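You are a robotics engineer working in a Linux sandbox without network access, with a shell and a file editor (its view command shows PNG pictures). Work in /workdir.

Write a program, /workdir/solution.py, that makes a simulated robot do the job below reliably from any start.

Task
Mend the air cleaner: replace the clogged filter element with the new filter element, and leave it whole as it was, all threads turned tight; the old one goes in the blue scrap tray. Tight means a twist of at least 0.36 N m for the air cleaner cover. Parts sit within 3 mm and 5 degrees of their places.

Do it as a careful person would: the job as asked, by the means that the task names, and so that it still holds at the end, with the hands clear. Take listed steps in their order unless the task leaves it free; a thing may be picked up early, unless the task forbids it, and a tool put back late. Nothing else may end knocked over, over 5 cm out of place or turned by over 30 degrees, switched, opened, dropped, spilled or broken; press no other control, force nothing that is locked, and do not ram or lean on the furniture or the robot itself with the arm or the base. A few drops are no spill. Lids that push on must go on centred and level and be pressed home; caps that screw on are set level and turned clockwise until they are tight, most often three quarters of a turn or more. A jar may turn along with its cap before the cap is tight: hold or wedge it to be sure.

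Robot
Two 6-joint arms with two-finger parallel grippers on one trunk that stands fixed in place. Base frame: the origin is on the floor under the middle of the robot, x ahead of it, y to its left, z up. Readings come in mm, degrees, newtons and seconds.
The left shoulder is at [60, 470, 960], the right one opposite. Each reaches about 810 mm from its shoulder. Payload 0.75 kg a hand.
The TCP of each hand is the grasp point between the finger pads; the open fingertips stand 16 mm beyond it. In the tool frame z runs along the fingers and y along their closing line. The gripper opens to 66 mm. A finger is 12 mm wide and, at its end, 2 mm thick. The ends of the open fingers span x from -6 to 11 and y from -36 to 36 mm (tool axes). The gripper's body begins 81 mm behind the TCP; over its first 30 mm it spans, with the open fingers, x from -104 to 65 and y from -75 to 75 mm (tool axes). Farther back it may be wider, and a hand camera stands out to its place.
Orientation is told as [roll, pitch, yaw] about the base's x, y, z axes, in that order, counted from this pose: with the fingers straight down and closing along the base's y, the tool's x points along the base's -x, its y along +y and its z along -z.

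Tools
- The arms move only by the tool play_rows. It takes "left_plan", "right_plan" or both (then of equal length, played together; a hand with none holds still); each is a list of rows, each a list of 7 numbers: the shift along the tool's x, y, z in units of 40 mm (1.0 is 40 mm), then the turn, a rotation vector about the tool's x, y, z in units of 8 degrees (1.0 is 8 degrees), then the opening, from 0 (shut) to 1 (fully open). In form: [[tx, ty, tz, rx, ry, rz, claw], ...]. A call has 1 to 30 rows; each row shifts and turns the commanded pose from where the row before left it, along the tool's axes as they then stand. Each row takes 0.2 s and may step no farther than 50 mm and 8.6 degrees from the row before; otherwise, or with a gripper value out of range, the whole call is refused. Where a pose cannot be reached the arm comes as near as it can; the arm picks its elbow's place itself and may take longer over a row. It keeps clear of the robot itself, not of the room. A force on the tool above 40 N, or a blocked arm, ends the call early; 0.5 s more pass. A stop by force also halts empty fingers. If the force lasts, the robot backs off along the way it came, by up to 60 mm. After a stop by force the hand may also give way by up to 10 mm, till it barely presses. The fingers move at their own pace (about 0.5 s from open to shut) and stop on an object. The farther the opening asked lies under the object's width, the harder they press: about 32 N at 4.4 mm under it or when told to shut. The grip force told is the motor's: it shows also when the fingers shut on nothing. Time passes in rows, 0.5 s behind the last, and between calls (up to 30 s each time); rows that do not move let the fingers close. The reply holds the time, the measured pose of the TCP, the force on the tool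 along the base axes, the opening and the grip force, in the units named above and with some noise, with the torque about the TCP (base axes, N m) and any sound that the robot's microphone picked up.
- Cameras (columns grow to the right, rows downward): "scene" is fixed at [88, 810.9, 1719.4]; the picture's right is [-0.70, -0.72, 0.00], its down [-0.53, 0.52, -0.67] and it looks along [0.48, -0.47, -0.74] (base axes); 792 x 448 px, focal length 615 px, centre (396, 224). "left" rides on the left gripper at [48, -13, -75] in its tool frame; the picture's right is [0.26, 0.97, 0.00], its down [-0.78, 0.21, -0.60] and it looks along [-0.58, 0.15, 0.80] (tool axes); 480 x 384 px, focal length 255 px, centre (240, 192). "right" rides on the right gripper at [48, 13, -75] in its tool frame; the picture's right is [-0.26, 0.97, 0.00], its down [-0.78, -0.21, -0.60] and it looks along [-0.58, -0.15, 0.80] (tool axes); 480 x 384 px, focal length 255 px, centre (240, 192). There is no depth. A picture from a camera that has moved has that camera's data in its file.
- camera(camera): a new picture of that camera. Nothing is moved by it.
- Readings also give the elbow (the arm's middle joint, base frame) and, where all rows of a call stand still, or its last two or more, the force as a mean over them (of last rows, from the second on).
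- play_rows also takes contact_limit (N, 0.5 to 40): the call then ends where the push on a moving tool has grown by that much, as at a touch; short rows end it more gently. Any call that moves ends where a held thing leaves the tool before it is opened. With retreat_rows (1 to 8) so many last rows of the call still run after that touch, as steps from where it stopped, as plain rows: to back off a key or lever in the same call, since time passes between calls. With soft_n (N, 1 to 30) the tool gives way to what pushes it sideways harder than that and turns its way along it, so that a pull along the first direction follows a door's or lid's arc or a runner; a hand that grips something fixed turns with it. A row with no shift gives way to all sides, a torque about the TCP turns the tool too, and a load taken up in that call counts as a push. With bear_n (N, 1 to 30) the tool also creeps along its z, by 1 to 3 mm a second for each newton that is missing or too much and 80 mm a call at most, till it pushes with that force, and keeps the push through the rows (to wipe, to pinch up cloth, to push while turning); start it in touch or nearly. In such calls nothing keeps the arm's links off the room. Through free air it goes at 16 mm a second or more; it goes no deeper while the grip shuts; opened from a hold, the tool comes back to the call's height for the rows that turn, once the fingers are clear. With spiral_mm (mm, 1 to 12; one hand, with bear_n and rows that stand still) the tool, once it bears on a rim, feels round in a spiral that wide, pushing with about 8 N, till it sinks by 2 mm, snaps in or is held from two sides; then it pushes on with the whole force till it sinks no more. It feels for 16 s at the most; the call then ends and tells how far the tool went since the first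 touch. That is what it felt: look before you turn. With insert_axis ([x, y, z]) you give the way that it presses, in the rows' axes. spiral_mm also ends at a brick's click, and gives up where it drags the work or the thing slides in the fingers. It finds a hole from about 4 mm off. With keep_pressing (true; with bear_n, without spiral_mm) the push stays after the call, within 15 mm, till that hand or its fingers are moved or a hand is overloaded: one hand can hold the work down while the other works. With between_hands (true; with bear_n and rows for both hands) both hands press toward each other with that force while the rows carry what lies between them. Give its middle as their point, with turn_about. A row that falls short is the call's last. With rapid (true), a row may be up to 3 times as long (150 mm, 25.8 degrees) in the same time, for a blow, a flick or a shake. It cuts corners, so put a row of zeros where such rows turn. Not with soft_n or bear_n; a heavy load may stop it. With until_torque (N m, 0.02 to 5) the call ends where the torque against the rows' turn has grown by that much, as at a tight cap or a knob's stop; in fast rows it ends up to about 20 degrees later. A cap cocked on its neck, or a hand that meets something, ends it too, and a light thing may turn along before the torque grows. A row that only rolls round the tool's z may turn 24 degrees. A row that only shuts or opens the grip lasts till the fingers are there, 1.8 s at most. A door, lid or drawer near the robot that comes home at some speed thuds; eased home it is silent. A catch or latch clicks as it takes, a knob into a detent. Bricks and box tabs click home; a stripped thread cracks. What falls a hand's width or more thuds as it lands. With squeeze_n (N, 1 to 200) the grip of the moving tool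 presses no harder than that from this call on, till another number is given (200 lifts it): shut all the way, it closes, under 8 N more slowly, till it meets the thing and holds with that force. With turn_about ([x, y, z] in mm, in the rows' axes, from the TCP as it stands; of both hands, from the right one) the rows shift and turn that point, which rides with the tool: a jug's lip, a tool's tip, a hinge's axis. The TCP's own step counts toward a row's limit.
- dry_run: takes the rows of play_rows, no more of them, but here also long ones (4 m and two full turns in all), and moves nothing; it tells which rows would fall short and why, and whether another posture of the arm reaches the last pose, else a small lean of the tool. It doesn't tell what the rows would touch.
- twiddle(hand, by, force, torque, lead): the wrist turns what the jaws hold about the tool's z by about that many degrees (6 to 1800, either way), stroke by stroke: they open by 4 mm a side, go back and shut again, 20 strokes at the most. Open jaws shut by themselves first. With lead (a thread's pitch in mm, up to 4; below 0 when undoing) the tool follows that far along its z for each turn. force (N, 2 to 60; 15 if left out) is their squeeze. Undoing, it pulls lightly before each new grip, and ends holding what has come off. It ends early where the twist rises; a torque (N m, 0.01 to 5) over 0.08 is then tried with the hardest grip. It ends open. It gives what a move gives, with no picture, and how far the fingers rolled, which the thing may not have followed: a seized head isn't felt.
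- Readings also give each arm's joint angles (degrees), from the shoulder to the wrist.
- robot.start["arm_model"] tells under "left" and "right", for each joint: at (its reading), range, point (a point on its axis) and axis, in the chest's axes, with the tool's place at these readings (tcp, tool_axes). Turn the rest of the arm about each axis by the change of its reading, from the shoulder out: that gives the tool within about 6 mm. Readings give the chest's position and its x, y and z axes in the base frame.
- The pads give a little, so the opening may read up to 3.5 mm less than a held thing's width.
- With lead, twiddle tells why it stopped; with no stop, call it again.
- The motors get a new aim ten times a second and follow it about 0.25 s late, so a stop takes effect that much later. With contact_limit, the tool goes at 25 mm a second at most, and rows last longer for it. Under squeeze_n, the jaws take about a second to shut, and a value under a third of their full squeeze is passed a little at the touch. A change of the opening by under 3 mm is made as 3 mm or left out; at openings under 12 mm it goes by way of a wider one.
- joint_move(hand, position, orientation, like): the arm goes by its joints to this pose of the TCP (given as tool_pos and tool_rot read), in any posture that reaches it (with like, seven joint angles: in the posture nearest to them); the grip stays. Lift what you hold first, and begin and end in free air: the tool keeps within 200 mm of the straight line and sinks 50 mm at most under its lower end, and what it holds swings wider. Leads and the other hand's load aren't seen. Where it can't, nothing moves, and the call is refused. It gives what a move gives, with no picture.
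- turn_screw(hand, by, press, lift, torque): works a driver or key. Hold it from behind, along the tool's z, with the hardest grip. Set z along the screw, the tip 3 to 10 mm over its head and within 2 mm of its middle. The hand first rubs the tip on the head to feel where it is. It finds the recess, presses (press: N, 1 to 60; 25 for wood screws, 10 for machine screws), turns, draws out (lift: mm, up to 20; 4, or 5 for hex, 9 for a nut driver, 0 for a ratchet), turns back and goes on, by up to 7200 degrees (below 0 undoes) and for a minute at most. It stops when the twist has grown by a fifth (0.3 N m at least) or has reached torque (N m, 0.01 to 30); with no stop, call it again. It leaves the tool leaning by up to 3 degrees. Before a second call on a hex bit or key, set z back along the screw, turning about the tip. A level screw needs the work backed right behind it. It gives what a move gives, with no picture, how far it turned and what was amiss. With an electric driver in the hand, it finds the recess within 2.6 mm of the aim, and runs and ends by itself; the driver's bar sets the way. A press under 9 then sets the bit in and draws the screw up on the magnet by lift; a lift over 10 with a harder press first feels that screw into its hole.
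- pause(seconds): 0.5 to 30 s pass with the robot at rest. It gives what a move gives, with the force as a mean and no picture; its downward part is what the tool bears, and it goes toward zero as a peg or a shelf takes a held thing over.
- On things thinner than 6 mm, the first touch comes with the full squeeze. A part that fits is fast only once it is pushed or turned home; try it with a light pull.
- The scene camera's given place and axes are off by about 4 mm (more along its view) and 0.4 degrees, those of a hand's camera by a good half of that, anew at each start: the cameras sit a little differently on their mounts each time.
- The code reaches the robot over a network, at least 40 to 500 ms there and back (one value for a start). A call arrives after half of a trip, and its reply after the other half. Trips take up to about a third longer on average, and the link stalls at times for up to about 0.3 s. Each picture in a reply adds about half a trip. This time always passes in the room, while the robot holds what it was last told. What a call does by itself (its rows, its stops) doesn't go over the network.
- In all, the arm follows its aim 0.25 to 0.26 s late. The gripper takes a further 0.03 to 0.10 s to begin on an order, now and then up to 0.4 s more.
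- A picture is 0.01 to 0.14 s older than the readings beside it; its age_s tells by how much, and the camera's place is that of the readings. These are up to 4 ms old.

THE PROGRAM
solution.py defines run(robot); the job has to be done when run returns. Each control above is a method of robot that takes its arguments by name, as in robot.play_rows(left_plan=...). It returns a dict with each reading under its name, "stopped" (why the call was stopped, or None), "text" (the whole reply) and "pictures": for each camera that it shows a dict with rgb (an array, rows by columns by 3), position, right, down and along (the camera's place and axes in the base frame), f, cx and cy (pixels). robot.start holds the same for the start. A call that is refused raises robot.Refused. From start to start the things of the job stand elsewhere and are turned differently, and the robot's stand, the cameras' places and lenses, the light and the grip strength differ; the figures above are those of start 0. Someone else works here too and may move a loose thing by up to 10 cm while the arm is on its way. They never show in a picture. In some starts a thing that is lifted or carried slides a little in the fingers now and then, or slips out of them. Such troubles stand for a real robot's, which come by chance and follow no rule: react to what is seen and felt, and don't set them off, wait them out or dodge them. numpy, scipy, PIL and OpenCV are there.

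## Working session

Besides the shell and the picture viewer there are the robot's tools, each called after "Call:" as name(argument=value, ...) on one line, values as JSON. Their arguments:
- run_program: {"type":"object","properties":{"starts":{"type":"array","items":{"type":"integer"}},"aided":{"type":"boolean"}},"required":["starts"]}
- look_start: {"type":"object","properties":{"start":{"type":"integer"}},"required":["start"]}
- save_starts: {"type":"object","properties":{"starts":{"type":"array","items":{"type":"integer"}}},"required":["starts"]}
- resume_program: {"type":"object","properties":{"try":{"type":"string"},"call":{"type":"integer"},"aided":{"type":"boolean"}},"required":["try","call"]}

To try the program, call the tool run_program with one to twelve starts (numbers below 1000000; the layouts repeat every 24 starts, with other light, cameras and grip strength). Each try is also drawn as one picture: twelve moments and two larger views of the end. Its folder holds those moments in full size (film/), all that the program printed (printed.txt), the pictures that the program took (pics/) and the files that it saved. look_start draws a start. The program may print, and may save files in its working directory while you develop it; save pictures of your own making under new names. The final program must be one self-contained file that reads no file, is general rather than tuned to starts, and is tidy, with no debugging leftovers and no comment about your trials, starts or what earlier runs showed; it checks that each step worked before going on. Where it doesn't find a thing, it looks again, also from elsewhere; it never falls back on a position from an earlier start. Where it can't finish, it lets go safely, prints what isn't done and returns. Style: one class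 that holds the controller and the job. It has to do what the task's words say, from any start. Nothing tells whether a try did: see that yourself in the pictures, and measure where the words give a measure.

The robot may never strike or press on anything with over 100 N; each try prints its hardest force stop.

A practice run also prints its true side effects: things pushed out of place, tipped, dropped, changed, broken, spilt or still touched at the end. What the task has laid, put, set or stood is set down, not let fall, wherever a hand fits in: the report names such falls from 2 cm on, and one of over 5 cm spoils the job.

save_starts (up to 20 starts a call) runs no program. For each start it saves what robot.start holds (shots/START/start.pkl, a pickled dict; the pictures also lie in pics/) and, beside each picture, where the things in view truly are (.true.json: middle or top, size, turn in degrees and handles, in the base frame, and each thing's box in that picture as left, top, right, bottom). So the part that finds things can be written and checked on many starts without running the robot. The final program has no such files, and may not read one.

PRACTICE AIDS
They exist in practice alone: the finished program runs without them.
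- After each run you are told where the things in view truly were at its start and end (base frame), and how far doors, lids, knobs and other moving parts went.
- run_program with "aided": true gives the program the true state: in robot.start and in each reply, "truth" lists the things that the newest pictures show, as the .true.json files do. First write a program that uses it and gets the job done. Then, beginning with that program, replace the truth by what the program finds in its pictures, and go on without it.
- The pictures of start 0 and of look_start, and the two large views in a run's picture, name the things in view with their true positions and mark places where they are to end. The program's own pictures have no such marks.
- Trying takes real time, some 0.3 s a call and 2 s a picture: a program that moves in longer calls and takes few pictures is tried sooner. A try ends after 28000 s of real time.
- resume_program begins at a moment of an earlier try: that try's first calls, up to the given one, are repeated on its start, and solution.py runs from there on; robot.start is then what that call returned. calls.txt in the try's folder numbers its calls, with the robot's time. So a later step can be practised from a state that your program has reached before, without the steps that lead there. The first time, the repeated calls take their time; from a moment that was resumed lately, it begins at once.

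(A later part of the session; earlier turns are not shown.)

View /workdir/dev/a.jpg

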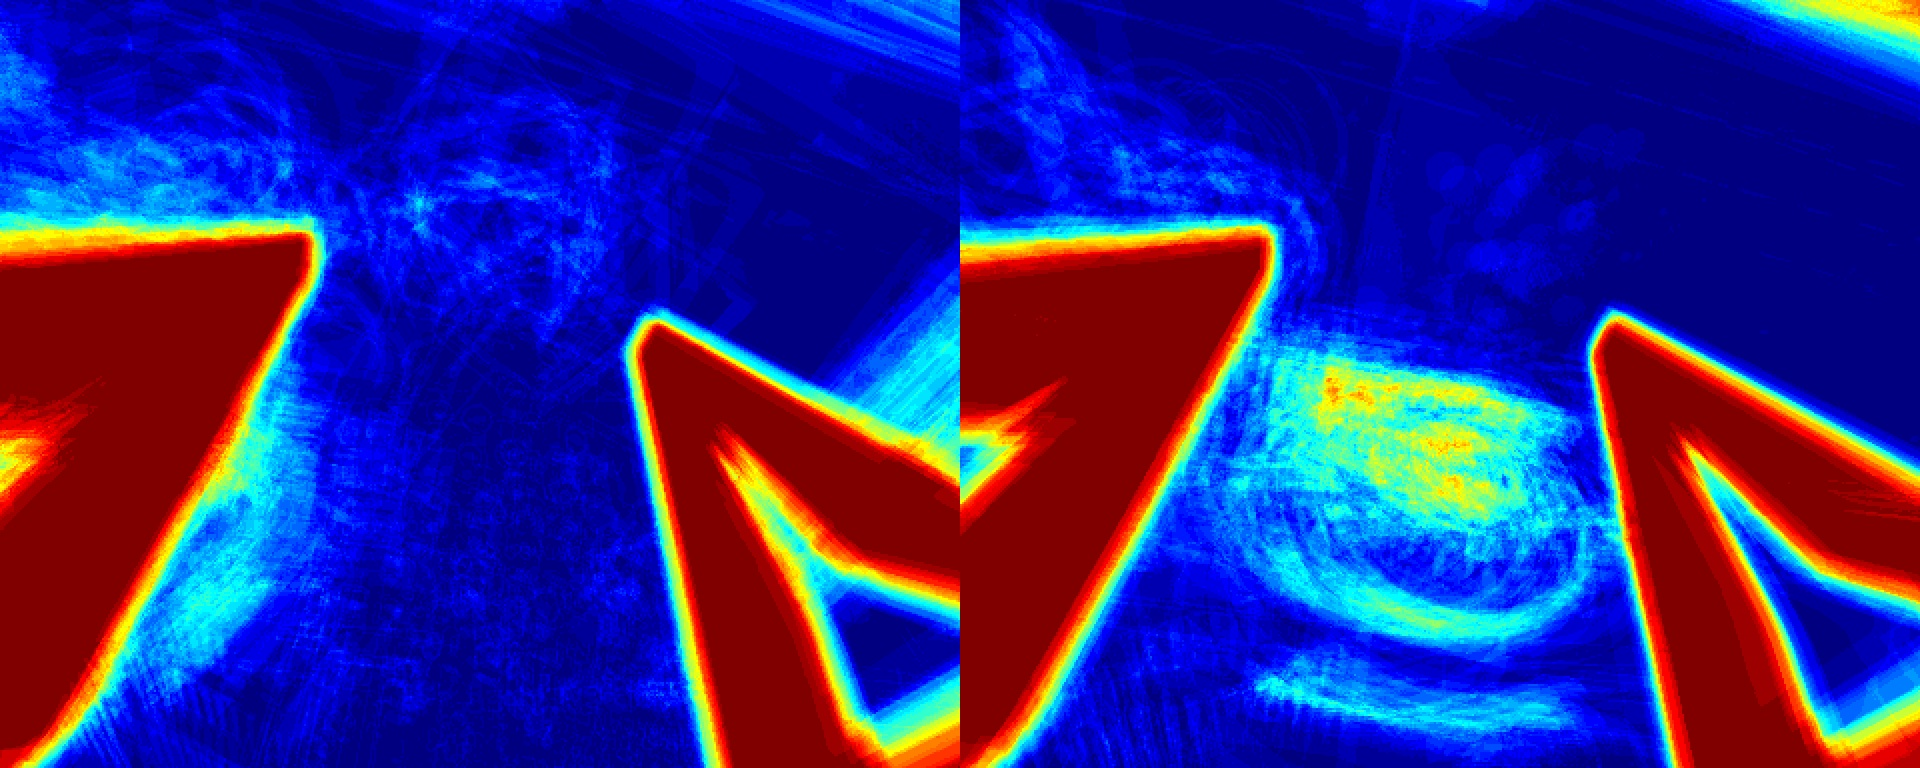

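```bash
cd /workdir; cat > dev/t.py <<'E'
import pickle,numpy as np,cv2
from scipy.spatial.transform import Rotation as Rot
from scipy.optimize import least_squares
np.set_printoptions(precision=1,suppress=True,linewidth=200)
Q=Rot.from_rotvec([-31.16,-23.95,72.44],degrees=True).as_matrix(); P0=np.array([47.7,-12.7,-74.6]); P=P0+Q@[.3,3,0]
def pr(X,s,w,P=P):
    X=np.array(X,float).reshape(-1,3); q=((X+[0,w/2,0])*[1,s,1]-P)@Q; return q[:,:2]/np.maximum(q[:,2:],3)*254.7+[239.5,191.5]
T={(-1,66.1):[(0,107),(155,104),(154,130),(10,384),(0,384)],(1,66.1):[(480,227),(327,149),(317,169),(363,384),(480,384)],
(-1,17.1):[(0,125),(25,124),(222,122),(219,147),(150,384),(0,384)],(1,17.1):[(480,232),(268,134),(260,154),(277,384),(480,384)],
(-1,0):[(0,384),(33,230),(50,175),(90,142),(245,129),(243,150),(222,384)],(1,0):[(245,129),(440,230),(480,275),(480,384),(230,384),(240,150)],
(-1,32.9):[(0,123),(201,116),(198,141),(98,384),(0,384)],(1,32.9):[(480,222),(288,139),(279,159),(305,384),(480,384)]}
def ras(u):
    m=np.zeros((384,480),np.uint8); cv2.fillConvexPoly(m,cv2.convexHull((np.clip(u,-3000,3000)*8).astype(np.int32)),1,8,3); return m
M={k:ras(np.array(v,float)) for k,v in T.items()}
def loss(F):
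    l=0
    for (s,w),m in M.items():
        r=ras(pr(F,s,w)); l+=cv2.countNonZero(r&(1-m))+6*cv2.countNonZero(m&(1-r))
    return l
F=np.array([[8.5,0,16],[-2,0,16],[-25,0,-70],[20,25,-40],[29,20,-56],[5,45,-75],[20,5,-72]],float); rng=np.random.default_rng(0); best=loss(F)
for it in range(9000):
    G=F.copy(); i=rng.integers(len(F)); G[i]+=rng.normal(size=3)*rng.choice([.3,1,4])
    G[:2,2]=16; G[:,1]=np.clip(G[:,1],-1,50); G[:,2]=np.clip(G[:,2],-81,16)
    l=loss(G)
    if l<best: best,F=l,G
F=F.round(); print(best,loss(F),F.astype(int).tolist())
L=pickle.load(open(f'runs/006_start1/log.pkl','rb'))
ims=[p['rgb'] for t,h,o,c in L for p in o.get('pictures',{}).values()][:10]
row=[]
for i,w in zip((0,1,3,4),(66.1,50,17.1,0)):
    im=(255*(ims[i][:,:,::-1]/255.)**.6).astype(np.uint8).copy()
    for s in(-1,1): cv2.polylines(im,[cv2.convexHull(pr(F,s,w).astype(np.int32))],True,(0,255,0))
    row.append(im)
cv2.imwrite('dev/a.jpg',np.hstack(row))
E
time python dev/t.py
```

```text
13525 19692 [[9, 0, 16], [2, -1, 16], [-26, 5, -74], [19, 37, -34], [30, 24, -57], [4, 29, -73], [17, 7, -79]]
real	0m4.534s
user	0m4.583s
sys	0m0.076s
```

View /workdir/dev/a.jpg

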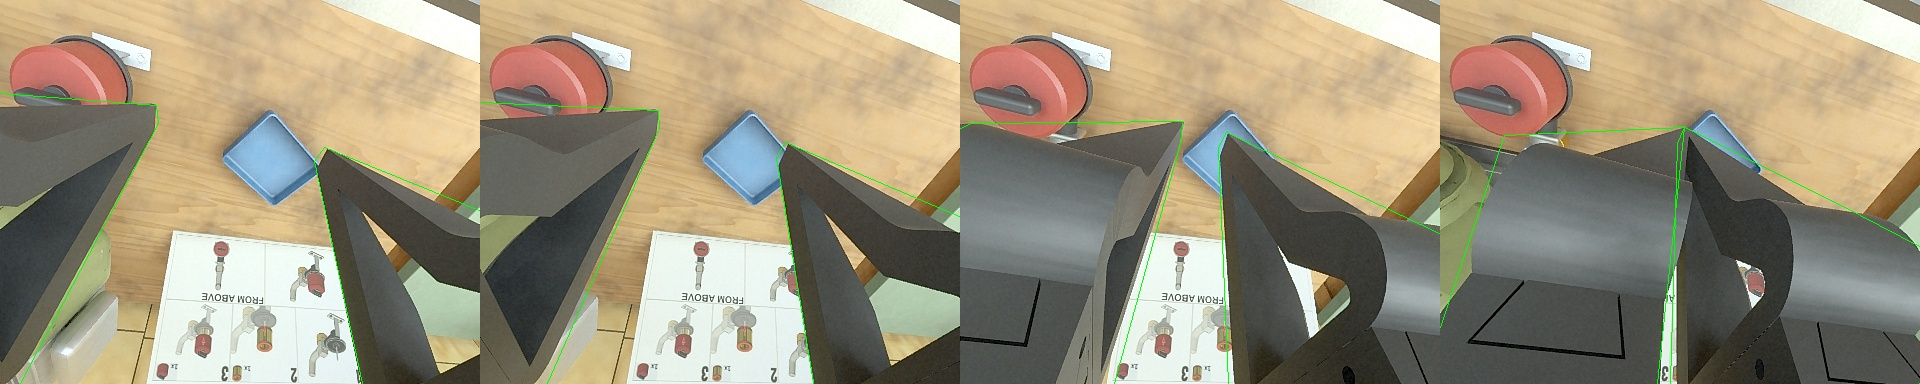

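```bash
cd /workdir; cat > dev/t.py <<'E'
import pickle,numpy as np,cv2
np.set_printoptions(precision=2,suppress=True,linewidth=200)
ims=[];W=[]
for n in range(40):
    s=pickle.load(open(f'shots/{n}/start.pkl','rb')); o=[]
    for c in('scene','left','right'):
        rgb=cv2.GaussianBlur(np.asarray(s['pictures'][c]['rgb']).astype(np.float32),(0,0),1); L=np.log(rgb+12); f=L@np.float32([1,-1.5,.5])
        wood=(L[...,0]-L[...,2]>.35)&(rgb[...,1]>50)&(L[...,0]-L[...,1]>.1)
        w=np.percentile(f[wood],[10,50,90]); W.append(w); o+=[w]
        if c!='scene' and n in(1,5,9,13,16,19,22,23):
            ims.append(np.vstack([rgb[:220,:,::-1].astype(np.uint8),cv2.applyColorMap(np.clip((f[:220]-w[1])*500+80,0,255).astype(np.uint8),cv2.COLORMAP_JET)]))
    if n%4==0: print(n,*o)
W=np.array(W); print(np.percentile(W,[0,5,50,95,100],axis=0))
cv2.imwrite('dev/a.jpg',cv2.resize(np.vstack([np.hstack(ims[i:i+4]) for i in range(0,16,4)]),None,fx=.85,fy=.85,interpolation=cv2.INTER_AREA))
E
time python dev/t.py
```

```text
0 [-0.04  0.03  0.12] [0.07 0.1  0.12] [-0.    0.09  0.12]
4 [-0.03  0.01  0.11] [0.06 0.09 0.1 ] [-0.02  0.09  0.12]
8 [-0.03  0.04  0.14] [-0.04  0.09  0.13] [0.07 0.1  0.14]
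12 [-0.05 -0.01  0.1 ] [0.07 0.11 0.13] [0.03 0.1  0.14]
16 [-0.05  0.    0.11] [0.06 0.13 0.16] [0.04 0.11 0.15]
20 [-0.08 -0.05  0.08] [0.03 0.06 0.1 ] [0.   0.07 0.1 ]
24 [-0.03 -0.01  0.13] [0.03 0.06 0.09] [-0.04  0.07  0.1 ]
28 [-0.05  0.06  0.1 ] [0.03 0.06 0.09] [0.06 0.09 0.12]
32 [-0.03  0.03  0.14] [-0.04  0.09  0.12] [0.07 0.1  0.14]
36 [-0.06  0.07  0.11] [0.01 0.08 0.11] [-0.    0.08  0.12]
[[-0.1  -0.06  0.04]
 [-0.08 -0.03  0.08]
 [-0.02  0.07  0.11]
 [ 0.07  0.11  0.15]
 [ 0.08  0.15  0.22]]
real	0m0.680s
user	0m0.683s
sys	0m0.107s
```

View /workdir/dev/a.jpg

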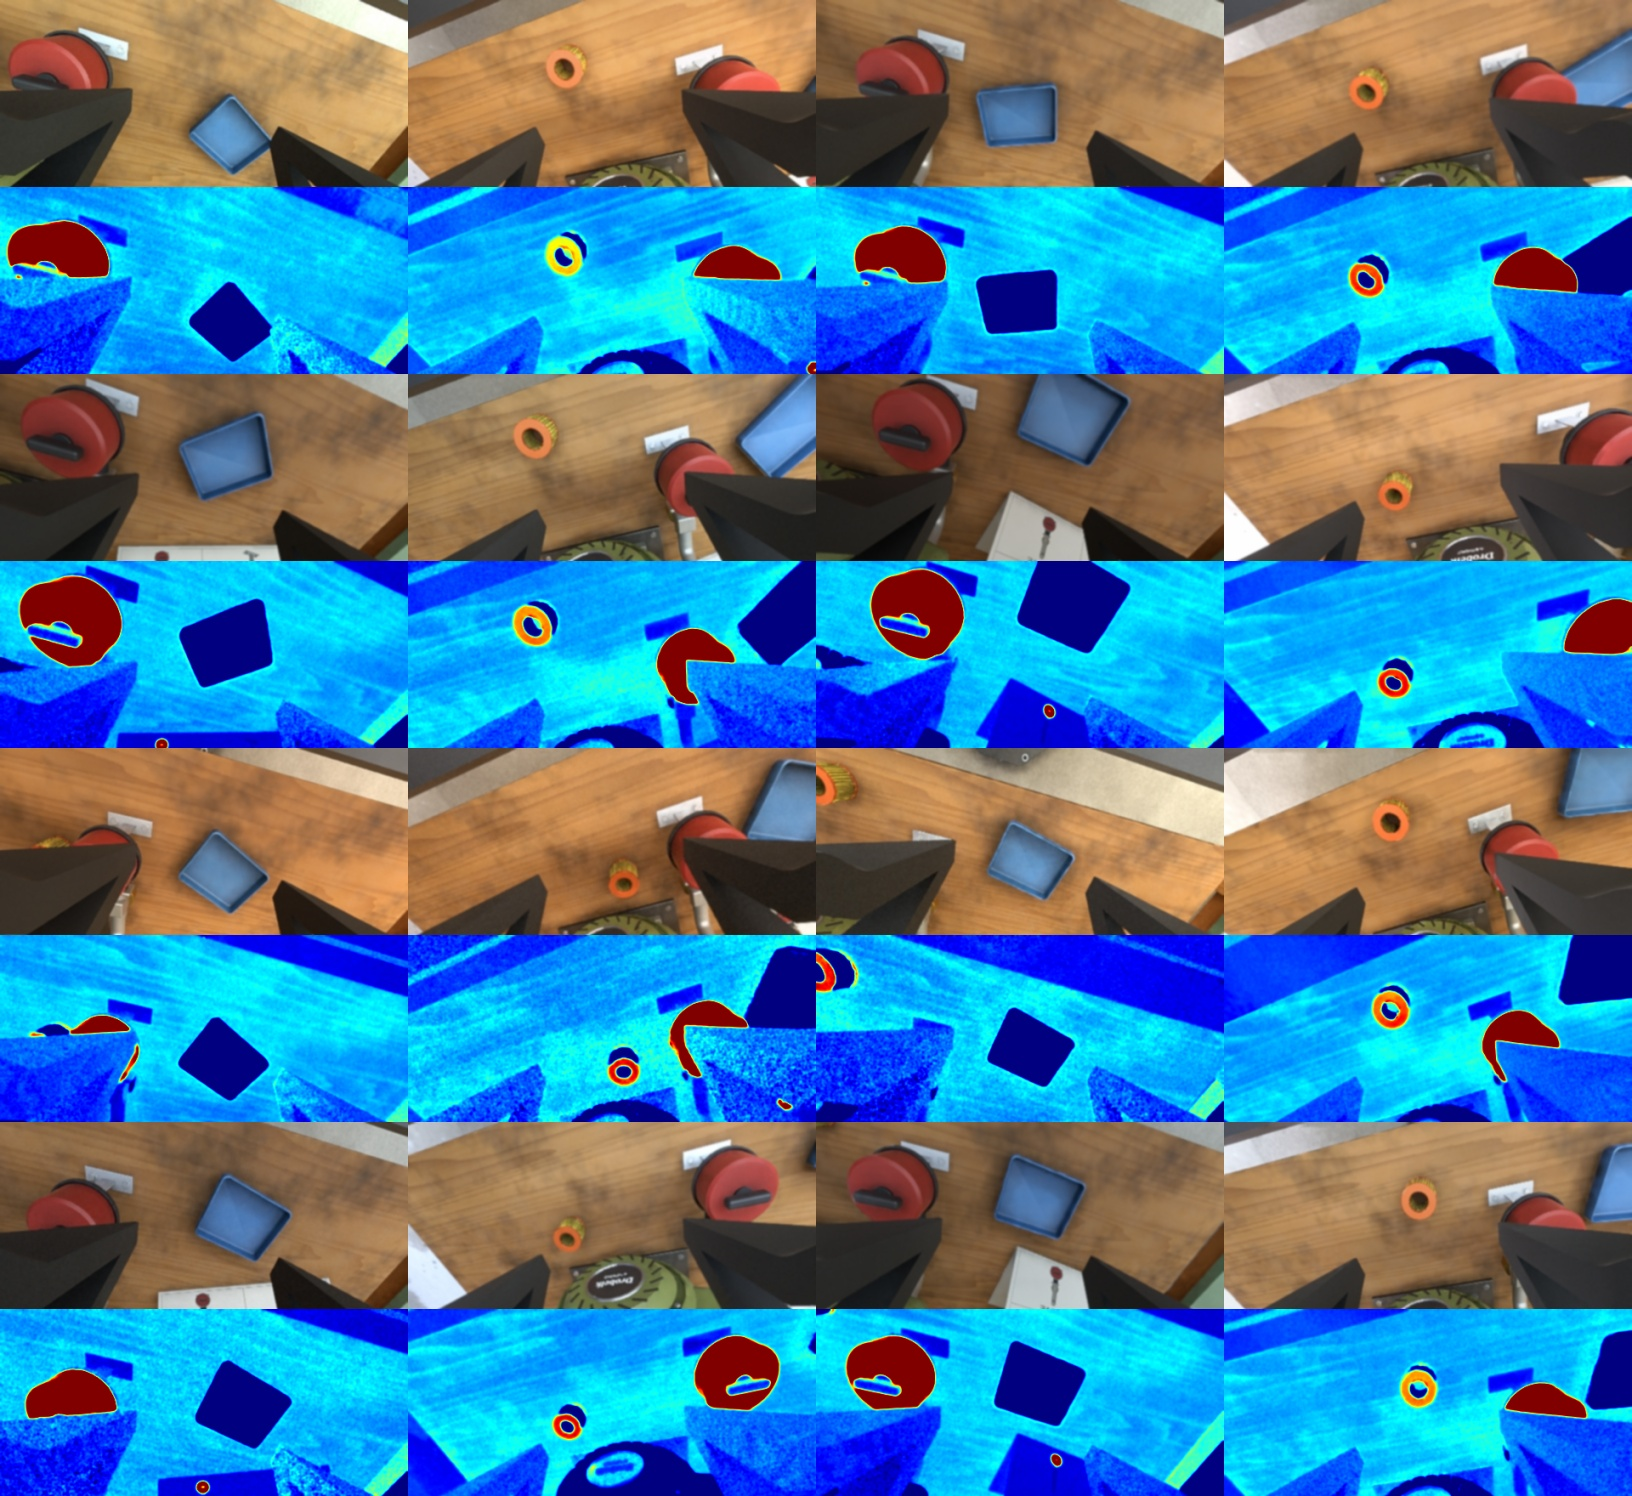

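```bash
cd /workdir; cat > dev/t.py <<'E'
import pickle,numpy as np,cv2,json
V,X=pickle.load(open('runs/004_start1/sfm2.pkl','rb'))
X=np.array(X)[:, :3]-[364,42,855.8]; X=X[(X[:,2]>-100)&(X[:,2]<400)]
im=np.full((900,1700,3),30,np.uint8)
for g in range(-400,501,100):
    cv2.line(im,(0,700-int(g*1.5)),(1700,700-int(g*1.5)),(70,70,70)); cv2.line(im,(800-int(g*1.5),0),(800-int(g*1.5),900),(70,70,70)); cv2.putText(im,str(g),(800-int(g*1.5),890),0,.5,(255,255,255)); cv2.putText(im,str(g),(0,700-int(g*1.5)),0,.5,(255,255,255))
for p in X:
    c=cv2.applyColorMap(np.uint8([[np.clip((p[2]+113)/400*255,0,255)]]),cv2.COLORMAP_JET)[0,0].tolist()
    u=(800-int(p[1]*1.5),700-int(p[0]*1.5)); cv2.circle(im,u,3,c,-1)
    if np.random.rand()<.12: cv2.putText(im,str(int(p[2])),u,0,.4,(255,255,255))
cv2.imwrite('dev/a.jpg',im); print(len(X))
for n in range(24):
    T={}
    for c in('scene','left','right'):
        for t in json.load(open(f'shots/{n}/pics/000_{c}.true.json'))['things']: T[t['name']]=t
    g=lambda k:T[k]['centre'][:2] if k in T else None
    print(n,g('air cleaner cover'),g('new filter element'),g('blue scrap tray'))
E
python dev/t.py
```

```text
1237
0 [470.0, 140.0] [518.0, -96.0] [443.0, 313.0]
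1 [370.0, 40.0] [288.0, -180.0] [454.0, 310.0]
2 [370.0, -160.0] [511.0, -83.0] [343.0, 94.0]
3 [420.0, 40.0] [384.0, 112.0] [389.0, 274.0]
4 [470.0, 90.0] [546.0, -169.0] [448.0, 364.0]
5 [370.0, 40.0] [321.0, -203.0] [435.0, 205.0]
6 [320.0, 90.0] [364.0, -117.0] [439.0, 373.0]
7 [370.0, 90.0] [353.0, -155.0] [400.0, 235.0]
8 [370.0, 40.0] [358.0, -148.0] [389.0, 248.0]
9 [370.0, 40.0] [276.0, -174.0] [383.0, 253.0]
10 [370.0, -10.0] [373.0, -243.0] [375.0, 172.0]
11 [370.0, 40.0] [409.0, -143.0] [383.0, 236.0]
12 [370.0, 40.0] [320.0, -164.0] [457.0, 166.0]
13 [370.0, 140.0] [393.0, -170.0] [330.0, 339.0]
14 [420.0, 40.0] [481.0, -295.0] [411.0, 164.0]
15 [370.0, 40.0] [321.0, -202.0] [455.0, 179.0]
16 [370.0, -10.0] [429.0, -142.0] [403.0, 185.0]
17 [420.0, 90.0] [446.0, -31.0] [393.0, 302.0]
18 [370.0, 40.0] [425.0, -123.0] [356.0, 315.0]
19 [420.0, -60.0] [331.0, -226.0] [389.0, 145.0]
20 [420.0, 140.0] [455.0, -138.0] [390.0, 310.0]
21 [420.0, 40.0] [419.0, -215.0] [381.0, 212.0]
22 [370.0, -60.0] [430.0, -350.0] [365.0, 191.0]
23 [370.0, 40.0] [315.0, -122.0] [373.0, 256.0]
```

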